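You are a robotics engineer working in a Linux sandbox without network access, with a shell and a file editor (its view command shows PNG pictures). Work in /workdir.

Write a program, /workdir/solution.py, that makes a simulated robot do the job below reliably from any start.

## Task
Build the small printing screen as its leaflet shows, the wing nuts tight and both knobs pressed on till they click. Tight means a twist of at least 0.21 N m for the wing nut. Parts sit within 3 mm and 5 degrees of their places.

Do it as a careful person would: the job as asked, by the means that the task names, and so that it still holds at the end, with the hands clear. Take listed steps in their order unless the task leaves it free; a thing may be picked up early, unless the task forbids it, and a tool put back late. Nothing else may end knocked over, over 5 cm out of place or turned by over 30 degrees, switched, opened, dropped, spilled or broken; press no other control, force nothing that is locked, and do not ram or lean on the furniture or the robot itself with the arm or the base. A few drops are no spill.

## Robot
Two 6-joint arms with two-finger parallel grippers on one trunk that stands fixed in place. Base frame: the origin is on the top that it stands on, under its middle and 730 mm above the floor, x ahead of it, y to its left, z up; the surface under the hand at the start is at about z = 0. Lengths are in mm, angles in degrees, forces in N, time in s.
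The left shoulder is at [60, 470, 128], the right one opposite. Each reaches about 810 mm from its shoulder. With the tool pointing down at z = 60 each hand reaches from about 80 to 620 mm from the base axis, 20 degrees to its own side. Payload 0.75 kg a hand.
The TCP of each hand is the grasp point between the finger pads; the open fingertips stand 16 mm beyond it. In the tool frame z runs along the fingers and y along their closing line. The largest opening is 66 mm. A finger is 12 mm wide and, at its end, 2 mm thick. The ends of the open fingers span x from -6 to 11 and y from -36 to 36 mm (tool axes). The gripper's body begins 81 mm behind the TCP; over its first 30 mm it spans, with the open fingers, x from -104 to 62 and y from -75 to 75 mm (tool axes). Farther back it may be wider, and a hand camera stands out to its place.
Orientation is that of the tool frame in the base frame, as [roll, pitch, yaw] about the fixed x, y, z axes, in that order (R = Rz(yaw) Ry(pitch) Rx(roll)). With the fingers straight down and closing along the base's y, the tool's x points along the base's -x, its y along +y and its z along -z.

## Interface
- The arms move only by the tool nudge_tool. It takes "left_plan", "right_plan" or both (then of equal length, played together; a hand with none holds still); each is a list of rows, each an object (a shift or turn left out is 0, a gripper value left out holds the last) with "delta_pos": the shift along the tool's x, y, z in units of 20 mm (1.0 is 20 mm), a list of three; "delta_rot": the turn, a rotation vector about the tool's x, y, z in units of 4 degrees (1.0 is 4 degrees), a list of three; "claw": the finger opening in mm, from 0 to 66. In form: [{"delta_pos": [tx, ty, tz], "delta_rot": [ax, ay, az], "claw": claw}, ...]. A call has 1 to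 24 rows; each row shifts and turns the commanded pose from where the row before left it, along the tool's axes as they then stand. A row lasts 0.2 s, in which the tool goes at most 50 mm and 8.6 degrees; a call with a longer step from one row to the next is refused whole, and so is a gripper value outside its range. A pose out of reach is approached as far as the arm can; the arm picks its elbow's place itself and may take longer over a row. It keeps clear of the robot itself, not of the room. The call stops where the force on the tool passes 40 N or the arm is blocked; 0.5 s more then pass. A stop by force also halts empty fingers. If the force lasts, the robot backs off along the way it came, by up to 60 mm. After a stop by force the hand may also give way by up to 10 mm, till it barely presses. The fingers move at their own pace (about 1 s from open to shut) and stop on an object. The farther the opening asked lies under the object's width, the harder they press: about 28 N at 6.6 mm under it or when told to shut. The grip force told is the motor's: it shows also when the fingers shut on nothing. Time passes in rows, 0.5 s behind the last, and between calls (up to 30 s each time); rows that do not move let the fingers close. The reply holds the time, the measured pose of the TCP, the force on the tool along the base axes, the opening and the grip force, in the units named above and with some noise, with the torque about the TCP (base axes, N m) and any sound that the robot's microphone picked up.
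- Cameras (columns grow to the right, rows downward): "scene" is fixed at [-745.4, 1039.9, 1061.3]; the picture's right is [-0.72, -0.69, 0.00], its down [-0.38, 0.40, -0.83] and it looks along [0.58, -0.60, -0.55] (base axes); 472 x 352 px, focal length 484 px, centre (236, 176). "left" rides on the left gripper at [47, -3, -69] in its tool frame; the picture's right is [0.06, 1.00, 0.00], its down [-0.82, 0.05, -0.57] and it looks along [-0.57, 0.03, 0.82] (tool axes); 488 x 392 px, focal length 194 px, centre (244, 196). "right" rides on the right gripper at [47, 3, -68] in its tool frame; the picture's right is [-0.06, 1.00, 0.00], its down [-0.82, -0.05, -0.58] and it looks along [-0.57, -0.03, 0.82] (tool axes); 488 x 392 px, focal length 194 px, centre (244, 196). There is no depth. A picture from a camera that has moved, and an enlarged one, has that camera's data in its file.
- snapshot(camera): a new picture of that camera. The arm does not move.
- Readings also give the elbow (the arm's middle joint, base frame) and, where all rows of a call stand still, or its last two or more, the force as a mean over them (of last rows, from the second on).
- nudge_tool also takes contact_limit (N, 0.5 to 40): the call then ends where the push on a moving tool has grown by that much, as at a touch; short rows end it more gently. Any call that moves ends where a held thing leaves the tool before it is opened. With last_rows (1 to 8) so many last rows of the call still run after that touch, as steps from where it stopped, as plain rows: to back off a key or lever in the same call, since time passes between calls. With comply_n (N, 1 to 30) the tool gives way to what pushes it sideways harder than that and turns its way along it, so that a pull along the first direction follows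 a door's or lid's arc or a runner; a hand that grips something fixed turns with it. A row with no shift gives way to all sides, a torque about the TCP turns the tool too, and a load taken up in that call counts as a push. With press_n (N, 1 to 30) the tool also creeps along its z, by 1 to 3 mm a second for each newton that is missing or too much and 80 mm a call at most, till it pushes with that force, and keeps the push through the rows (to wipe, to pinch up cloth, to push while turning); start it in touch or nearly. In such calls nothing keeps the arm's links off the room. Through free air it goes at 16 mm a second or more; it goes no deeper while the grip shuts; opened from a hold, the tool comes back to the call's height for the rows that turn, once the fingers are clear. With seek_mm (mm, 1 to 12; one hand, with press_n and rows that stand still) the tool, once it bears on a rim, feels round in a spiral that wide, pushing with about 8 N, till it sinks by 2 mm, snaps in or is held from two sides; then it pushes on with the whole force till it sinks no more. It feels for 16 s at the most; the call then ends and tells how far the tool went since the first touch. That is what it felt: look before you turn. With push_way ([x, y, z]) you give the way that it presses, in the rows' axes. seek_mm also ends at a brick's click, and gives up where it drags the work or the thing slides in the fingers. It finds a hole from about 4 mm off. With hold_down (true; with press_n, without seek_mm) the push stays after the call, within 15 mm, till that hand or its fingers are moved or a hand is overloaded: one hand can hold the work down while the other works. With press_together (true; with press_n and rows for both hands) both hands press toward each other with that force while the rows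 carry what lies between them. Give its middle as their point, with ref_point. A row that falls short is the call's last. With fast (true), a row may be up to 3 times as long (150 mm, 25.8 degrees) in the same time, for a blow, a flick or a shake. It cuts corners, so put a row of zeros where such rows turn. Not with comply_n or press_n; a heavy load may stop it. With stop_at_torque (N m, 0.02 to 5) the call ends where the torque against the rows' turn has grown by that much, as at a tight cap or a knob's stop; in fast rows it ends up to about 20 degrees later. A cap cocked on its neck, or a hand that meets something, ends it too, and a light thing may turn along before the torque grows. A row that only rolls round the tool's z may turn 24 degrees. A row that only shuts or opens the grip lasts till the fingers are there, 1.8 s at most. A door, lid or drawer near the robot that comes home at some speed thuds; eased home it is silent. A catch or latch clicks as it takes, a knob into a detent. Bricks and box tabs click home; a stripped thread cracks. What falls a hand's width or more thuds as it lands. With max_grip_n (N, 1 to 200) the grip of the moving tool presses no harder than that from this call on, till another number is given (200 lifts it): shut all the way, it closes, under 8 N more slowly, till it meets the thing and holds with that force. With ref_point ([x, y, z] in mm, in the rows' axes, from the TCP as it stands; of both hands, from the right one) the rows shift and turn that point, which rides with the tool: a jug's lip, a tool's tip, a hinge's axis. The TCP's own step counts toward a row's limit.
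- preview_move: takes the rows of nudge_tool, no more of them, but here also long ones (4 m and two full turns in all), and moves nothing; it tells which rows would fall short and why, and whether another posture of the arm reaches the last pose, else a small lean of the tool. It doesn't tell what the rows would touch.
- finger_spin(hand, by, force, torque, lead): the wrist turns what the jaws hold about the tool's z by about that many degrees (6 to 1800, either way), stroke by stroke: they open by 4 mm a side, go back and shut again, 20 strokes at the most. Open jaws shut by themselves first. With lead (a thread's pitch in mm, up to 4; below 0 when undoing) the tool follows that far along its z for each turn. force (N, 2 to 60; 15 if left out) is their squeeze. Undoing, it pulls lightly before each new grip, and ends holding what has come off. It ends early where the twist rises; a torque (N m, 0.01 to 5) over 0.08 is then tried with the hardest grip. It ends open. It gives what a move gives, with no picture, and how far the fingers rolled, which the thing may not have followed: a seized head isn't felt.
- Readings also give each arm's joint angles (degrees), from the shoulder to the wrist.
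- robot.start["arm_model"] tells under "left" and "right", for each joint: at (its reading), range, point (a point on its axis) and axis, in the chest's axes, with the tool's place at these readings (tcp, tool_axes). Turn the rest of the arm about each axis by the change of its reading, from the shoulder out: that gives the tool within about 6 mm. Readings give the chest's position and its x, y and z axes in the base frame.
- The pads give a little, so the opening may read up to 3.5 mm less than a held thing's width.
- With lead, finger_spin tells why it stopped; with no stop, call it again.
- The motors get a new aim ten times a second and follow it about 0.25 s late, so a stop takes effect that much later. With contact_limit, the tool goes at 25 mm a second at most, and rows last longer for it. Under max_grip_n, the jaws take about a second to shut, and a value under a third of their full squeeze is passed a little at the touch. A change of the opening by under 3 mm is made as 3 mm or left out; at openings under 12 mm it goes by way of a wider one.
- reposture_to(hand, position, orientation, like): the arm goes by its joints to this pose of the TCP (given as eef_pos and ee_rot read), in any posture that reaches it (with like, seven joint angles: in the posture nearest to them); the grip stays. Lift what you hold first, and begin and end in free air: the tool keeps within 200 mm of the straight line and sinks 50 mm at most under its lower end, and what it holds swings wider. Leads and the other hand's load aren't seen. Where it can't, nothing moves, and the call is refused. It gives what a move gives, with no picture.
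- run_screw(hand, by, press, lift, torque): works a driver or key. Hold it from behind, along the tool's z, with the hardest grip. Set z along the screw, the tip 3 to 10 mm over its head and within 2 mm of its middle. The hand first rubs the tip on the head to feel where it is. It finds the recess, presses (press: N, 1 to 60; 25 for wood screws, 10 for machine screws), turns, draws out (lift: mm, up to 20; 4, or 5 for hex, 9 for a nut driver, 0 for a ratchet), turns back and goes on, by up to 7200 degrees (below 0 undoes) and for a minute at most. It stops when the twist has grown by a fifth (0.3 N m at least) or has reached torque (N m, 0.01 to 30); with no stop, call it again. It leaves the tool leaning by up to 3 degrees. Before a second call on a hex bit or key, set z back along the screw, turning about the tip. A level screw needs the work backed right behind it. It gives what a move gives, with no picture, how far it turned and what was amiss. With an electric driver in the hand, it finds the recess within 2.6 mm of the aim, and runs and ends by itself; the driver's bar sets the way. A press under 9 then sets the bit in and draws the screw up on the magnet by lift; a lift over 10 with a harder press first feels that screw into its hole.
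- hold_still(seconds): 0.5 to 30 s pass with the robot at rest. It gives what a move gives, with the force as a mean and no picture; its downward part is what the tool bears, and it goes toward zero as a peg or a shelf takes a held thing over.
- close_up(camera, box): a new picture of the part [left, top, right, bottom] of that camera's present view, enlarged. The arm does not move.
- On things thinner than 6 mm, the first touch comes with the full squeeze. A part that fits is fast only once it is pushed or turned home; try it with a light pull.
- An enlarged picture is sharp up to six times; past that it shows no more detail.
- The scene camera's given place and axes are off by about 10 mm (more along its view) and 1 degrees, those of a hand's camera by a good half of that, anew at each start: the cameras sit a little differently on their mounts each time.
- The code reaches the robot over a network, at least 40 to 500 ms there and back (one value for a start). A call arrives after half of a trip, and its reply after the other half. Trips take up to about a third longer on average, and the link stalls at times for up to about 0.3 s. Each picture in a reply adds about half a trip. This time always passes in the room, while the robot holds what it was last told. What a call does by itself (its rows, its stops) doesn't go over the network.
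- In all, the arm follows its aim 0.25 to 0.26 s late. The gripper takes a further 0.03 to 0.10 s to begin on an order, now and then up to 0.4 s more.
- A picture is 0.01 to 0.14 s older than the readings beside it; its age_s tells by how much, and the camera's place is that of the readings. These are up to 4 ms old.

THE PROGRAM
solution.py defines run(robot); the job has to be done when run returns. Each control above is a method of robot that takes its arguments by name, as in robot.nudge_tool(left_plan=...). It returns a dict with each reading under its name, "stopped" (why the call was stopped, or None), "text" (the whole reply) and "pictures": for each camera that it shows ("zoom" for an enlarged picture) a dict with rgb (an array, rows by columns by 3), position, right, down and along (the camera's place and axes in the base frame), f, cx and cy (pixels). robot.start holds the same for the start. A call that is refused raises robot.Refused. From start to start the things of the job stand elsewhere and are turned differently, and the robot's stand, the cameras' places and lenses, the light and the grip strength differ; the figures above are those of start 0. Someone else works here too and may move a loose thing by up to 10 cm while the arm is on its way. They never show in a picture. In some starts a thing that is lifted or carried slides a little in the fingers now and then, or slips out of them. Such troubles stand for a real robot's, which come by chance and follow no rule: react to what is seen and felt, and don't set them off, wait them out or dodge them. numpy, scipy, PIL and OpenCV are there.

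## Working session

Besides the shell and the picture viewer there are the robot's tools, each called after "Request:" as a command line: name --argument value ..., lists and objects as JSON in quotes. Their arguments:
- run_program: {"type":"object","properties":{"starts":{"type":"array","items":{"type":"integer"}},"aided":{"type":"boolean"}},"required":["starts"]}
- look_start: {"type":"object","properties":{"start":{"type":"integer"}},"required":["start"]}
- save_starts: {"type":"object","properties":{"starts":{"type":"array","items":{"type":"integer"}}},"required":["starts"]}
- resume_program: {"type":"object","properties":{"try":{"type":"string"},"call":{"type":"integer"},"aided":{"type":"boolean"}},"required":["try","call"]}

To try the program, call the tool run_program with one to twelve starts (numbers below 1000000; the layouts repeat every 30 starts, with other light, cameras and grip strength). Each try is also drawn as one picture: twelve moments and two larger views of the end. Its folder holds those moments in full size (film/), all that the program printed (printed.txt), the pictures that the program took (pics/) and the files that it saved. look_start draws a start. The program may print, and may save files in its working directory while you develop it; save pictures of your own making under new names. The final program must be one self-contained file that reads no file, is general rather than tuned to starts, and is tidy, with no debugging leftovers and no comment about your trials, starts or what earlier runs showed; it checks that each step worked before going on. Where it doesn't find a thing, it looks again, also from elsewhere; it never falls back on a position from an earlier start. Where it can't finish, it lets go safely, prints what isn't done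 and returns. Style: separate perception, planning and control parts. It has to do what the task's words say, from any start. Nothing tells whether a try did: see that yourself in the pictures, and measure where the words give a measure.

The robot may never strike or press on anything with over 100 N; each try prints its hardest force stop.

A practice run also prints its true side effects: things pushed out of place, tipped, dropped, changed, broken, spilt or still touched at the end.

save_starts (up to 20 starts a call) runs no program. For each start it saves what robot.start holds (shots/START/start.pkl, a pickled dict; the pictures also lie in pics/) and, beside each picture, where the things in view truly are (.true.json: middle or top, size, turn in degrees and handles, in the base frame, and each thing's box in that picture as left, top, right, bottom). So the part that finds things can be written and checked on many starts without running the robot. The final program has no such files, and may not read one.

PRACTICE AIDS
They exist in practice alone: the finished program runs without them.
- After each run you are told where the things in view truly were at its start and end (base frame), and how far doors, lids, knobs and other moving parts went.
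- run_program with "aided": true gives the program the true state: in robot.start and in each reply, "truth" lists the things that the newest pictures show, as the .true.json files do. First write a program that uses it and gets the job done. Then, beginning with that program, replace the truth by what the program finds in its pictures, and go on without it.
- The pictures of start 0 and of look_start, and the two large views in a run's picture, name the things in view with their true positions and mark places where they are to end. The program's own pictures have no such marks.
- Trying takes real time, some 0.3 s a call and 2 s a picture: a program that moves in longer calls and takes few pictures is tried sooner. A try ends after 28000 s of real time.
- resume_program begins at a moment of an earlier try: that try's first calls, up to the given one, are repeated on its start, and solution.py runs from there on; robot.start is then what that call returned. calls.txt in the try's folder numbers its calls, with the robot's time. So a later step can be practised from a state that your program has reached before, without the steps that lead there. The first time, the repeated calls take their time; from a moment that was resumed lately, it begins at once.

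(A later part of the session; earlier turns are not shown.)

```bash
cd /workdir; grep -E '^(53[6-9]|54[0-7]) ' runs/041_start1/replies.txt | cut -c1-330; dev/n.sh 041_start0 505 570 110 | grep -E 'slid|dipped|settled'; dev/n.sh 041_start0 715 765 110 | grep -E 'hold|dipped|settled|panel|pins'; dev/n.sh 041_start0 1036 1094 130; python3 dev/ks.py 041_start0 1046 1200 'k'
```

```text
536 nudge r t=675.1 n=8  p=[201.2, -287.2, 78.8] F=[3.1, 4.1, 0.8] M=[-0.08, 0.13, 0.01] gap=40.2 0.1 
537 repos r t=676.0 n=0 {'position': [201.82794086360795, -287.9273720618103, 82.75471293480314], 'orientation': [175.45372228081, -1.8787717816875682, 178.97656406741604]} p=[201.1, -287.6, 79.2] F=[3.2, 4.3, -1.0] M=[-0.01, 0.06, -0.04] gap=40.2 0.0 
538 nudge r t=677.5 n=4  p=[199.8, -289.3, 66.1] F=[1.1, 0.3, 2.7] M=[-0.13, 0.08, 0.07] gap=40.2 0.1 
540 nudge r t=679.7 n=5  p=[209.4, -283.5, 39.2] F=[3.2, 0.9, 14.1] M=[-0.25, -0.16, 0.16] gap=39.7 0.1 
541 nudge r t=681.4 n=5  p=[208.2, -284.2, 39.0] F=[3.9, -0.6, 19.8] M=[-0.39, -0.11, 0.2] gap=40.0 0.0 
542 nudge r t=683.1 n=5  p=[207.8, -282.5, 39.0] F=[3.7, -1.6, 27.4] M=[-0.53, -0.09, 0.25] gap=39.7 0.0 
543 nudge r t=684.8 n=5  p=[207.1, -282.7, 39.0] F=[6.7, 1.7, 30.3] M=[-0.64, -0.06, 0.22] gap=39.7 0.0 
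544 nudge r t=686.5 n=5  p=[206.7, -284.1, 38.7] F=[6.5, 1.2, 28.8] M=[-0.58, -0.07, 0.24] gap=39.7 0.0 
545 nudge r t=688.1 n=5  p=[205.9, -282.8, 38.8] F=[5.0, -0.2, 34.3] M=[-0.76, 0.0, 0.28] gap=39.7 0.1 
546 nudge r t=689.1 n=2  p=[205.8, -282.5, 39.3] F=[-0.4, -1.1, 7.8] M=[-0.18, 0.0, 0.0] gap=40.2 0.4 ['stops so far: 1, the hardest at 46 N', 'stopped in row 2 (right hand): the force on the tool passed its limit at 46 N (the readings are from after the stop); the commanded pose is now the measured one']
547 nudge r t=690.4 n=2  p=[206.0, -281.2, 39.6] F=[0.6, 0.9, 5.5] M=[-0.29, 0.22, 0.01] gap=52.4 0.1 ['stops so far: 1, the hardest at 46 N']
519 settled 8 1.24 [-0 -0.1 -0.2 -0.2 -0.2 -0]
520 dipped [-1.1 0.3 21.2 0.7 0.4 -0.1]
522 slid 12.5 [-1.4 -4 18.3 -0.5 -0.3 -0.2]
523 slid -1 [-0.2 -6.5 18.5 -1.5 -1.2 -0.3]
525 slid 12.5 [-1.3 -3.2 13.7 -0.4 -0.4 -0.1]
526 slid -1 [-1.6 -3.2 1.3 -0.6 0.1 0]
544 settled 2 0.28 [-0.1 0.1 -0.1 0 -0.2 -0.1]
559 settled 5 0.86 [-0.1 -0.1 -0.1 -0 -0.1 -0.1]
560 dipped [-1 -0.8 12.9 -0.5 0.2 -0.1]
562 slid 12.5 [-0.9 1 11.3 -0 0.1 0.1]
563 slid -1 [0.6 2.4 8.7 0.8 -0.5 0.1]
565 slid 12.5 [-0.7 0.9 11.7 0.4 -0 0.2]
566 slid -1 [0.4 3 9.7 1 -0.5 0.3]
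568 slid 12.5 [1.4 1.3 12.5 0.5 -0.1 0.3]
569 slid -1 [1.2 2.2 1.8 0.7 -0.4 0.3]
719 settled 2 0.23 [-0.1 0.2 -0.3 -0.1 -0.1 -0.1]
729 hold 0.94 291 [0.1 -0.3 0.3 0.6 0.3 0.5]
729 panel 0.84 146 [0.5 -0.6 1.2 0.1 0.5 -0.1]
729 pins 0.89 78 [0.1 -0.2 -0 0 0 -0]
733 settled 2 0.68 [0.1 0.2 -0.8 -0.1 0 0.1]
734 dipped [1.5 -1.8 8.4 -0.4 -0.1 0.5]
734 hold 0.9 249 [0.2 -0 -0.4 -0.5 -1.4 -0.7]
734 on pins [0.6] 2.0
740 hold 0.92 299 [-0.2 0 0.2 0.5 -2.1 0.6]
740 panel 0.85 150 [0.3 -0.1 0.9 0 0.8 -0]
740 pins 0.87 82 [-0.1 -0.2 0.1 0 -0 -0]
749 settled 7 0.91 [-0.1 -0.1 -0.1 -0.1 -0.1 0.1]
750 dipped [0.7 -1 8.8 -0.3 -0.3 0]
750 hold 0.92 247 [0.2 -0 -0.2 -0.4 1.3 -0.3]
750 on pins [0.9] 1.42
756 hold 0.9 292 [-0.1 0 0.2 0.7 -1.7 0.2]
756 panel 0.85 169 [-0.1 -0.3 0.6 0.2 0.9 -0]
756 pins 0.86 83 [-0.1 -0.1 0 0 -0 -0]
761 settled 3 0.29 [-0.1 0 -0.3 -0.1 -0 -0.1]
762 dipped [0.4 0 9.2 -0.1 -0.2 0]
762 hold 0.96 244 [0.1 -0 -0.2 -0.4 1.7 -0.4]
762 on pins [1.2] 1.32
1036 fits wing nut 0.90
1036 inspect right wing nut [408.9 -290.6 9] wing nut [1.7 -0.9 0.8] 0.79
1036 transfer right wing nut [410.6 -291.5 9.8] tilt 0.79 -> 3 [232 -88.4 25.4] 0.22 cost 13.25 leans 180.0 179.4
1041 check wing nut 0.84 306 [0.7 0.3 0 -0.7 -0.4 0.1]
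1043 settled 1 0.55 [-0 -0 0.1 0.1 -0.2 0.1]
1044 at grip [0.7 0.9 0.4 0.2 -0.3 -0.4]
1045 gripped 31.8 27.9 [-0.2 1 0.5 0.1 -0.1 0.1]
1050 hold 0.8 459 [1.3 0.3 0.2 0.6 -0.4 0.1]
1050 panel 0.72 395 [-0.2 -1.3 1 -0.3 -0.7 0.2]
1050 pins 0.72 79 [0.2 -0 0 -0 0 0]
1057 settled 5 0.5 [-0 0.2 -0.3 -0.1 -0.1 -0]
1058 dipped [0.3 -0.3 5.9 -0.4 0.1 0]
1063 panel 0.86 161 [-0.4 2 0.6 0.2 0.2 -0.6]
1063 check wing nut 0.89 306 [0.2 -1.4 -0.5 -0.5 -0.7 1.1]
1063 sits True 0.4 [5.3] 0.18
1075 panel 0.79 180 [-0.2 0.6 0.4 0.5 -0.1 0.4]
1078 settled 1 0.92 [-0.1 -0.1 0 -0.1 -0.3 -0.2]
1079 press on [-0.3 -1.9 0.5 -0.5 -0.1 0.2]
1080 check wing nut 0.89 308 [0.4 -0.1 1.2 -0.4 0.1 -0.5]
1087 settled 6 2.57 [0.2 0.2 0.1 -0 -0 0.2]
1088 spin [1.2 2.9 1.3 0.2 -0.3 -0.3] height 6.42
1093 check wing nut 0.18 311 [0.1 -0.4 1 -0.3 0.1 -4]
1093 check wing nut 0.25 299 [0.9 -1.4 2 -0.3 0.3 -3.3]
1093 check wing nut 0.2 297 [-0.2 -2.1 0.3 0.1 0 3.5]
1093 check wing nut 0.22 286 [-1.8 0.6 -1.4 0.1 -0.2 -2.4]
1093 check wing nut 0.24 286 [1.1 -1.6 2.5 0.6 0.2 2.2]
1093 check wing nut 0.23 279 [0.1 -0.6 1.1 -0.1 0.1 3.7]
1093 check wing nut 0.23 289 [-0.3 0.1 0.2 -0.4 0.1 2.4]
1093 check wing nut 0.23 297 [0.5 -1 1.2 -0.2 -0.2 -6.7]
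1093 SETBACK a wing nut is not on its stud
16
```

View /workdir/pics/m.png

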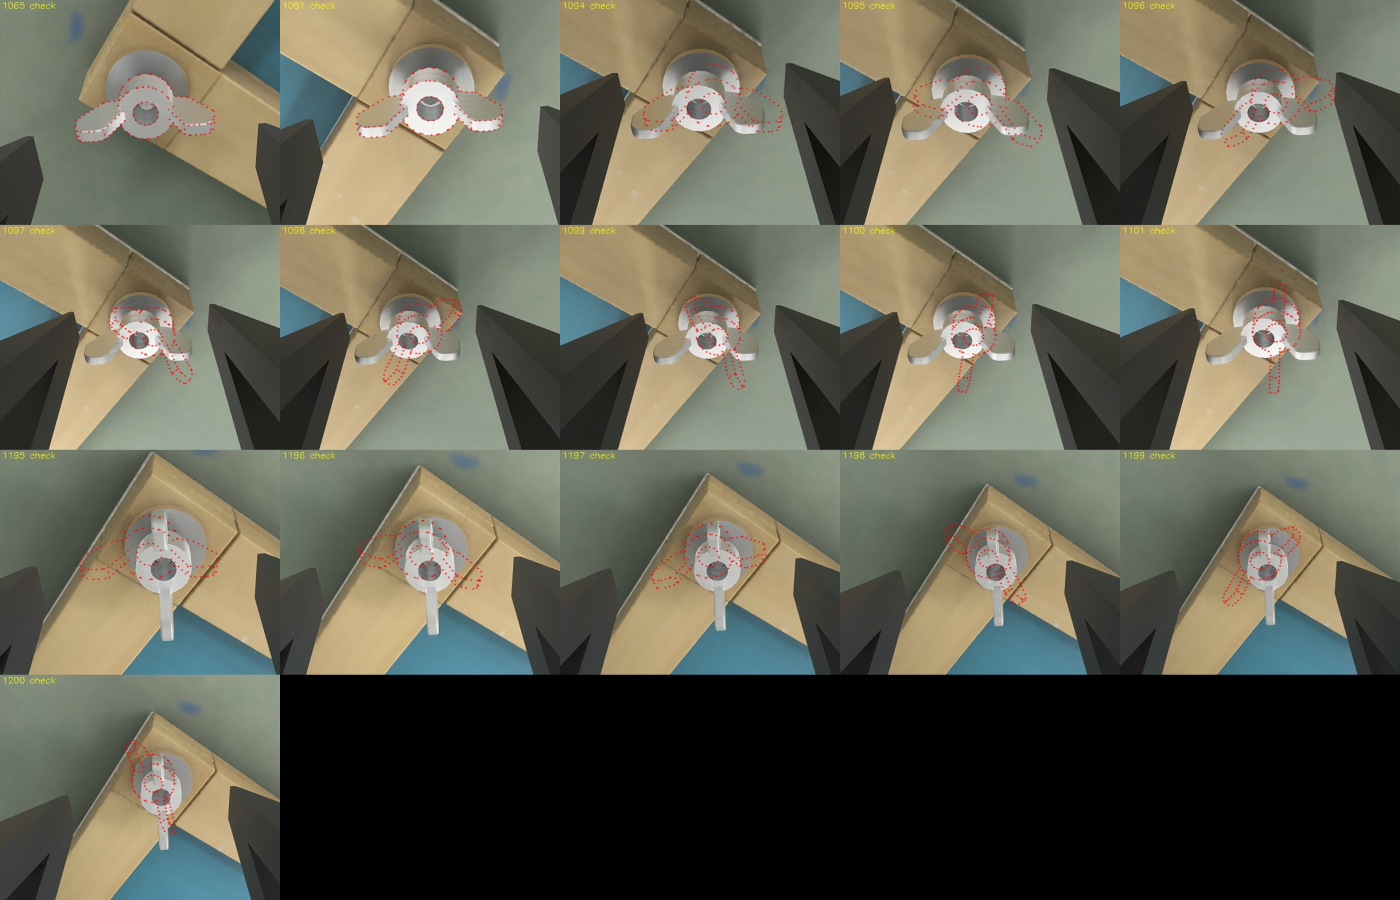

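```bash
cd /workdir; python3 - <<'EOF'
import cv2,numpy as np,glob
fs=[f for f in sorted(glob.glob('/workdir/runs/041_start0/k_07[4-6]*.jpg')) if 'panel' not in f]; print([f[-14:] for f in fs])
im=[cv2.resize(cv2.imread(f),(488,392)) for f in fs[:6]]
cv2.imwrite('/workdir/pics/m.png',np.vstack([np.hstack(im[:3]),np.hstack(im[3:])]))
EOF
ls runs/041_start0/pics | sed -n '400,406p' | tr '\n' ' '
```

```text
['_0742_hold.jpg', '_0742_pins.jpg', '_0751_hold.jpg', '_0758_hold.jpg', '_0758_pins.jpg', '_0763_hold.jpg']
1591_left.png 1594_left.json 1594_left.png 1597_left.json 1597_left.png 159_right.json 159_right.png 
```

View /workdir/pics/m.png

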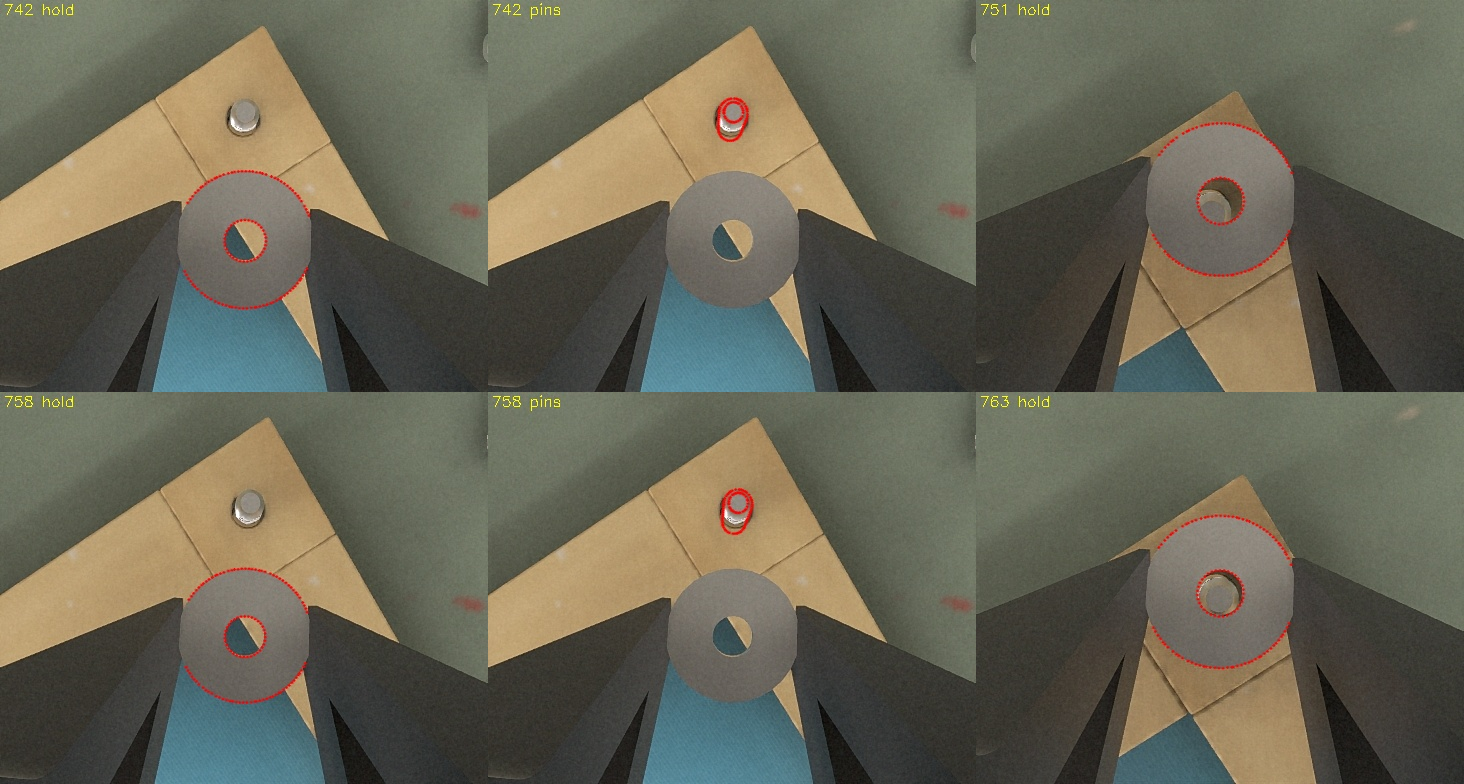

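```bash
cd /workdir; ls runs/041_start0/ck_07*; cat > dev/t_seek.py <<'EOF'
def run(robot):
    job=restored(); rng=np.random.default_rng(1)
    def mount(self,index,seat):
        arm=self.arm
        for k in range(12):
            if k%2==0 or True: goal=self.aim(seat)
            a=k//2*60; self.set_on_pins(shift(*(rot_z(a)@(1.1,0,0)))@goal); h0=self.heights_over(goal)[0]-self.part.kind.drop
            txt=''; t0=robot.clock; p0=arm.tool[:3,3]
            if h0>-1.5:
                if k%2==0:
                    arm.relax()
                    r=robot.nudge_tool(**{self.side+'_plan':[{}]*2},press_n=4,seek_mm=2.5,push_way=(arm.tool[:3,:3].T@(0,0,-1)).tolist())
                    arm.take(r); arm.aim=arm.q+arm.slack(arm.q)[0]; arm.command=forward(self.side,arm.aim); arm.in_step=False
                    txt=str(r['stopped'])[:150]
                else:
                    mid,half=arm.slack(arm.q); used=np.eye(6)[[0,4]]; J=np.linalg.norm(jacobian(self.side,arm.q)[:2],axis=0)
                    centre=np.where(used.any(0),arm.q+mid,arm.aim)
                    arm.send([centre+np.array([np.sin(t),np.cos(t)])@(used*(half+reach/np.maximum(J,1))) for t,reach in zip(np.radians(np.arange(22)*50),np.linspace(0,2.5,22))]+[centre],rest=1)
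            d=arm.tool[:3,3]-p0; self.look_at_hold()
            print(k,'h0 %.1f h %.1f'%(h0,self.heights_over(goal)[0]-self.part.kind.drop),'tilt %.1f'%tilt_of(arm.tool@self.held),np.round(d,1),'dt %.0f'%(robot.clock-t0),txt)
            self.rise()
        raise KeyboardInterrupt
    Hand.mount=mount
    try: job.advance(WASHER)
    except KeyboardInterrupt: pass
EOF
python3 dev/build.py runs/041_start0/ck_0712_washer.bin dev/t_seek.py dev/wrap.py
```

```text
runs/041_start0/ck_0712_washer.bin
resume 041_start0 call 712
```

Request:
resume_program --try "041_start0" --call 712

```text
start 0: the program ran to its end; ended at 865 s after 30 calls; force stops 0; side effects: frame short0 is still touched; frame washer2 is still touched; picture: runs/042_start0/film.png
truly, at the start (base frame, mm): stencil panel middle [302.0, 39.0, 15.0], turned -86.0 degrees; long frame bar middle [410.0, 227.0, 10.0], turned 0.0 degrees; short frame bar middle [203.0, -177.0, 16.0], turned 25.0 degrees; long frame bar middle [355.0, 299.0, 10.0], turned 2.0 degrees; short frame bar middle [498.0, -103.0, 16.0], turned 93.0 degrees; washer middle [257.0, 419.0, 18.0], turned -126.0 degrees; washer middle [349.0, 426.0, 18.0], turned -126.0 degrees; washer middle [314.0, 378.0, 18.0], turned -126.0 degrees; lifting knob middle [287.0, -350.0, 15.0], turned 67.0 degrees; lifting knob middle [447.0, -238.0, 15.0], turned -149.0 degrees; wing nut middle [398.0, -145.0, 7.0], turned 154.0 degrees; wing nut middle [415.0, -447.0, 7.0], turned 91.0 degrees; wing nut middle [341.0, -263.0, 7.0], turned -162.0 degrees; washer rest middle [303.0, 422.0, 9.0], turned -126.0 degrees; screen leaflet middle [661.0, 40.0, 133.0], turned -88.0 degrees; can middle [450.0, 568.0, 68.0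], turned -90.0 degrees
truly, at the end (base frame, mm): stencil panel middle [300.0, 42.0, 15.0], turned -85.0 degrees; long frame bar middle [386.0, 51.0, 12.0], turned -85.0 degrees; short frame bar middle [311.0, -73.0, 18.0], turned 5.0 degrees; long frame bar middle [214.0, 34.0, 12.0], turned -85.0 degrees; short frame bar middle [289.0, 158.0, 18.0], turned 5.0 degrees; washer middle [407.0, -80.0, 27.0], turned 60.0 degrees; lifting knob middle [287.0, -350.0, 15.0], turned 67.0 degrees; lifting knob middle [447.0, -238.0, 15.0], turned -149.0 degrees; wing nut middle [398.0, -145.0, 7.0], turned 154.0 degrees; wing nut middle [490.0, -345.0, 7.0], turned 163.0 degrees; wing nut middle [415.0, -447.0, 7.0], turned 91.0 degrees; wing nut middle [341.0, -263.0, 7.0], turned -162.0 degrees; screen leaflet middle [661.0, 40.0, 133.0], turned -88.0 degrees
       ~~~~~~~~~~~^^^^^^^^
  File "solution.py", line 2496, in advance
    return self.carry_out(transfer)
           ~~~~~~~~~~~~~~^^^^^^^^^^
  File "solution.py", line 2429, in carry_out
    hand.mount(transfer.seat, seat)
    ~~~~~~~~~~^^^^^^^^^^^^^^^^^^^^^
  File "solution.py", line 2577, in mount
    print(k,'h0 %.1f h %.1f'%(h0,self.heights_over(goal)[0]-self.part.kind.drop),'tilt %.1f'%tilt_of(arm.tool@self.held),np.round(d,1),'dt %.0f'%(robot.clock-t0),txt)
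                                                                                                                                                  ~~~~~~~~~~~^~~
TypeError: unsupported operand type(s) for -: 'NoneType' and 'float'
```

```bash
cd /workdir; grep seek_mm runs/042*/replies.txt | cut -c1-60,230-700 | head -3
```

```text
741 nudge l t=865.3 n=2 {'press_n': 4, 'seek_mm': 2.5, 'pusht since the first touch: [1.4, -1.8, -4.7]']
```

```bash
cd /workdir; grep seek_mm runs/042*/replies.txt | cut -c1-500; sed -i "s/s.clock=r.get('clock')/s.clock=r.get('clock') or getattr(s,'clock',0)/; s/s.truth={}/s.truth={}; s.clock=0/" dev/wrap.py; python3 dev/build.py runs/041_start0/ck_0712_washer.bin dev/t_seek.py dev/wrap.py
```

```text
741 nudge l t=865.3 n=2 {'press_n': 4, 'seek_mm': 2.5, 'push_way': [-0.388626209368258, -0.0030511406394274783, 0.9213904492303235]} p=[400.9, -75.3, 37.9] F=[2.4, -5.3, 8.5] M=[0.2, -0.05, 0.05] gap=20.8 27.9 ['the left tool went since the first touch: [1.4, -1.8, -4.7]']
resume 041_start0 call 712
```

Request:
resume_program --try "041_start0" --call 712

```text
start 0: the program ran to its end; ended at 982 s after 141 calls; force stops 0; side effects: none; picture: runs/043_start0/film.png
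truly, at the start (base frame, mm): stencil panel middle [302.0, 39.0, 15.0], turned -86.0 degrees; long frame bar middle [410.0, 227.0, 10.0], turned 0.0 degrees; short frame bar middle [203.0, -177.0, 16.0], turned 25.0 degrees; long frame bar middle [355.0, 299.0, 10.0], turned 2.0 degrees; short frame bar middle [498.0, -103.0, 16.0], turned 93.0 degrees; washer middle [257.0, 419.0, 18.0], turned -126.0 degrees; washer middle [349.0, 426.0, 18.0], turned -126.0 degrees; washer middle [314.0, 378.0, 18.0], turned -126.0 degrees; lifting knob middle [287.0, -350.0, 15.0], turned 67.0 degrees; lifting knob middle [447.0, -238.0, 15.0], turned -149.0 degrees; wing nut middle [398.0, -145.0, 7.0], turned 154.0 degrees; wing nut middle [415.0, -447.0, 7.0], turned 91.0 degrees; wing nut middle [341.0, -263.0, 7.0], turned -162.0 degrees; washer rest middle [303.0, 422.0, 9.0], turned -126.0 degrees; screen leaflet middle [661.0, 40.0, 133.0], turned -88.0 degrees; can middle [450.0, 568.0, 68.0], turned -90.0 degrees
truly, at the end (base frame, mm): stencil panel middle [300.0, 43.0, 15.0], turned -85.0 degrees; long frame bar middle [386.0, 51.0, 12.0], turned -85.0 degrees; short frame bar middle [311.0, -73.0, 18.0], turned 6.0 degrees; long frame bar middle [214.0, 34.0, 12.0], turned -85.0 degrees; short frame bar middle [289.0, 158.0, 18.0], turned 5.0 degrees; washer middle [396.0, -68.0, 30.0], turned 34.0 degrees; lifting knob middle [287.0, -350.0, 15.0], turned 67.0 degrees; lifting knob middle [447.0, -238.0, 15.0], turned -149.0 degrees; wing nut middle [398.0, -145.0, 7.0], turned 154.0 degrees; wing nut middle [490.0, -345.0, 7.0], turned 163.0 degrees; wing nut middle [415.0, -447.0, 7.0], turned 91.0 degrees; wing nut middle [341.0, -263.0, 7.0], turned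 -162.0 degrees; screen leaflet middle [661.0, 40.0, 133.0], turned -88.0 degrees
0 h0 1.1 h -4.4 tilt 9.6 [ 4.6 -6.6 -4.8] dt 19 None
1 h0 1.2 h 0.0 tilt 5.4 [ 0.6 -1.5 -0.2] dt 5 
2 h0 -3.7 h -3.2 tilt 0.5 [0. 0. 0.] dt 0 
3 h0 -5.8 h -5.2 tilt 1.7 [0. 0. 0.] dt 0 
4 h0 -4.4 h -6.5 tilt 3.6 [0. 0. 0.] dt 0 
5 h0 -4.9 h -4.0 tilt 0.4 [0. 0. 0.] dt 0 
6 h0 -5.5 h -4.9 tilt 1.8 [0. 0. 0.] dt 0 
7 h0 -3.5 h -2.9 tilt 1.1 [0. 0. 0.] dt 0 
^^^^^^^^^^^^^^^
  File "solution.py", line 2121, in set_on_pins
    arm.settle(arm.swung_up(entry, 6 if kind in (NUT, KNOB) else 4.5), 0.7 if kind in BARS else 0.45, pins)
    ~~~~~~~~~~^^^^^^^^^^^^^^^^^^^^^^^^^^^^^^^^^^^^^^^^^^^^^^^^^^^^^^^^^^^^^^^^^^^^^^^^^^^^^^^^^^^^^^^^^^^^^
  File "solution.py", line 1797, in settle
    self.send([q + middle + half - (2 * half + RUN_UP) * t for t in (1, 1, 0.5, 0)], rest=1)
    ~~~~~~~~~^^^^^^^^^^^^^^^^^^^^^^^^^^^^^^^^^^^^^^^^^^^^^^^^^^^^^^^^^^^^^^^^^^^^^^^^^^^^^^^
  File "solution.py", line 1739, in send
    raise Blocked(stopped)
<run_path>.Blocked: stopped in row 5 (left hand): the held thing left the tool; the commanded pose is now the measured one
```

```bash
cd /workdir/dev; cat > rp.py <<'EOF'
from dv import *
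import sol, functools
exec(open('/workdir/dev/wrap.py').read().split('def checkpoint')[0]+'''
def restored(data): return _build(_pk.loads(_zl.decompress(data)))''',sol.__dict__)
def folder(run): return sorted(glob.glob(f'/workdir/runs/{run}*'))[0]
@functools.lru_cache(None)
def calls(run):
    L=pickle.load(open(folder(run)+'/calls.pkl','rb')); out={}; n=None
    refused=[int(l.split()[0]) for l in open(folder(run)+'/replies.txt') if 'REFUSED' in l[:40]]
    first=[l.split() for l in open(folder(run)+'/replies.txt') if l[0].isdigit()][0]
    n=int(first[0])-1-[k for k,c in enumerate(L) if c[0] not in('snapshot','close_up','preview_move')][0]
    for c in L:
        n+=1
        while n in refused: n+=1
        out[n]=c
    return out
def job_at(run,n):
    cks=sorted(glob.glob(folder(run)+'/ck_*.bin')); ok=[c for c in cks if int(c.split('ck_')[1][:4])<=n]
    return sol.restored(open((ok or cks[:1])[-1],'rb').read())
def pic(run,n,job=None):
    job=job or job_at(run,n); C=calls(run); name,kw,_=C[n]; side=kw['camera']; arm=job.hands[side].arm
    k=max(m for m in C if m<n and side+'_finger_gap' in C[m][2]); arm.take(C[k][2])
    f=glob.glob(folder(run)+f'/pics/{n:03d}_*.png')[0]
    return arm.picture_of(load(f))
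def kept(run,n,name): return pickle.load(open(folder(run)+f'/k_{n:04d}_{name}.pkl','rb'))
def kept_list(run,name): return sorted(int(f.split('/k_')[1][:4]) for f in glob.glob(folder(run)+f'/k_*_{name}.pkl'))
EOF
cat > t1.py <<'EOF'
from rp import *
def along_bar(pictures,kind,T):
    starts=[T@shift(x=x) for x in (0,4,-4,8,-8,12,-12)]
    return [fit_model(pictures,kind.model,S,(2,6,3,2,1,4),(1.5,1,0.6,0.4)) for S in starts]
for run,ns in (('041_start0',(168,188,332,347)),('041_start1',(167,179,195,307,516)),('041_start0',(553,617))):
    ks=kept_list(run,'hold')
    for n0 in ns:
        n=min((k for k in ks if calls(run)[k][0]=='close_up'),key=lambda k:abs(k-n0)); T=kept(run,n,'hold')[2][0]
        P=[pic(run,n-1),pic(run,n)]; P=[p.relative_to(p.tool) for p in P]; kind=SHORT_BAR if n>540 else LONG_BAR
        F=along_bar(P,kind,T); print(run,n,'x %.1f |'%T[0,3],' '.join('%.1f:%.3f'%(f.pose[0,3],f.quality) for f in F))
EOF
ls ../runs/041_start0/pics | grep -E '^16[78]_'; python3 t1.py
```

```text
Traceback (most recent call last):
  File "/workdir/dev/t1.py", line 9, in <module>
    P=[pic(run,n-1),pic(run,n)]; P=[p.relative_to(p.tool) for p in P]; kind=SHORT_BAR if n>540 else LONG_BAR
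       ~~~^^^^^^^^^
  File "/workdir/dev/rp.py", line 23, in pic
    f=glob.glob(folder(run)+f'/pics/{n:03d}_*.png')[0]
      ~~~~~~~~~~~~~~~~~~~~~~~~~~~~~~~~~~~~~~~~~~~~~^^^
IndexError: list index out of range
```

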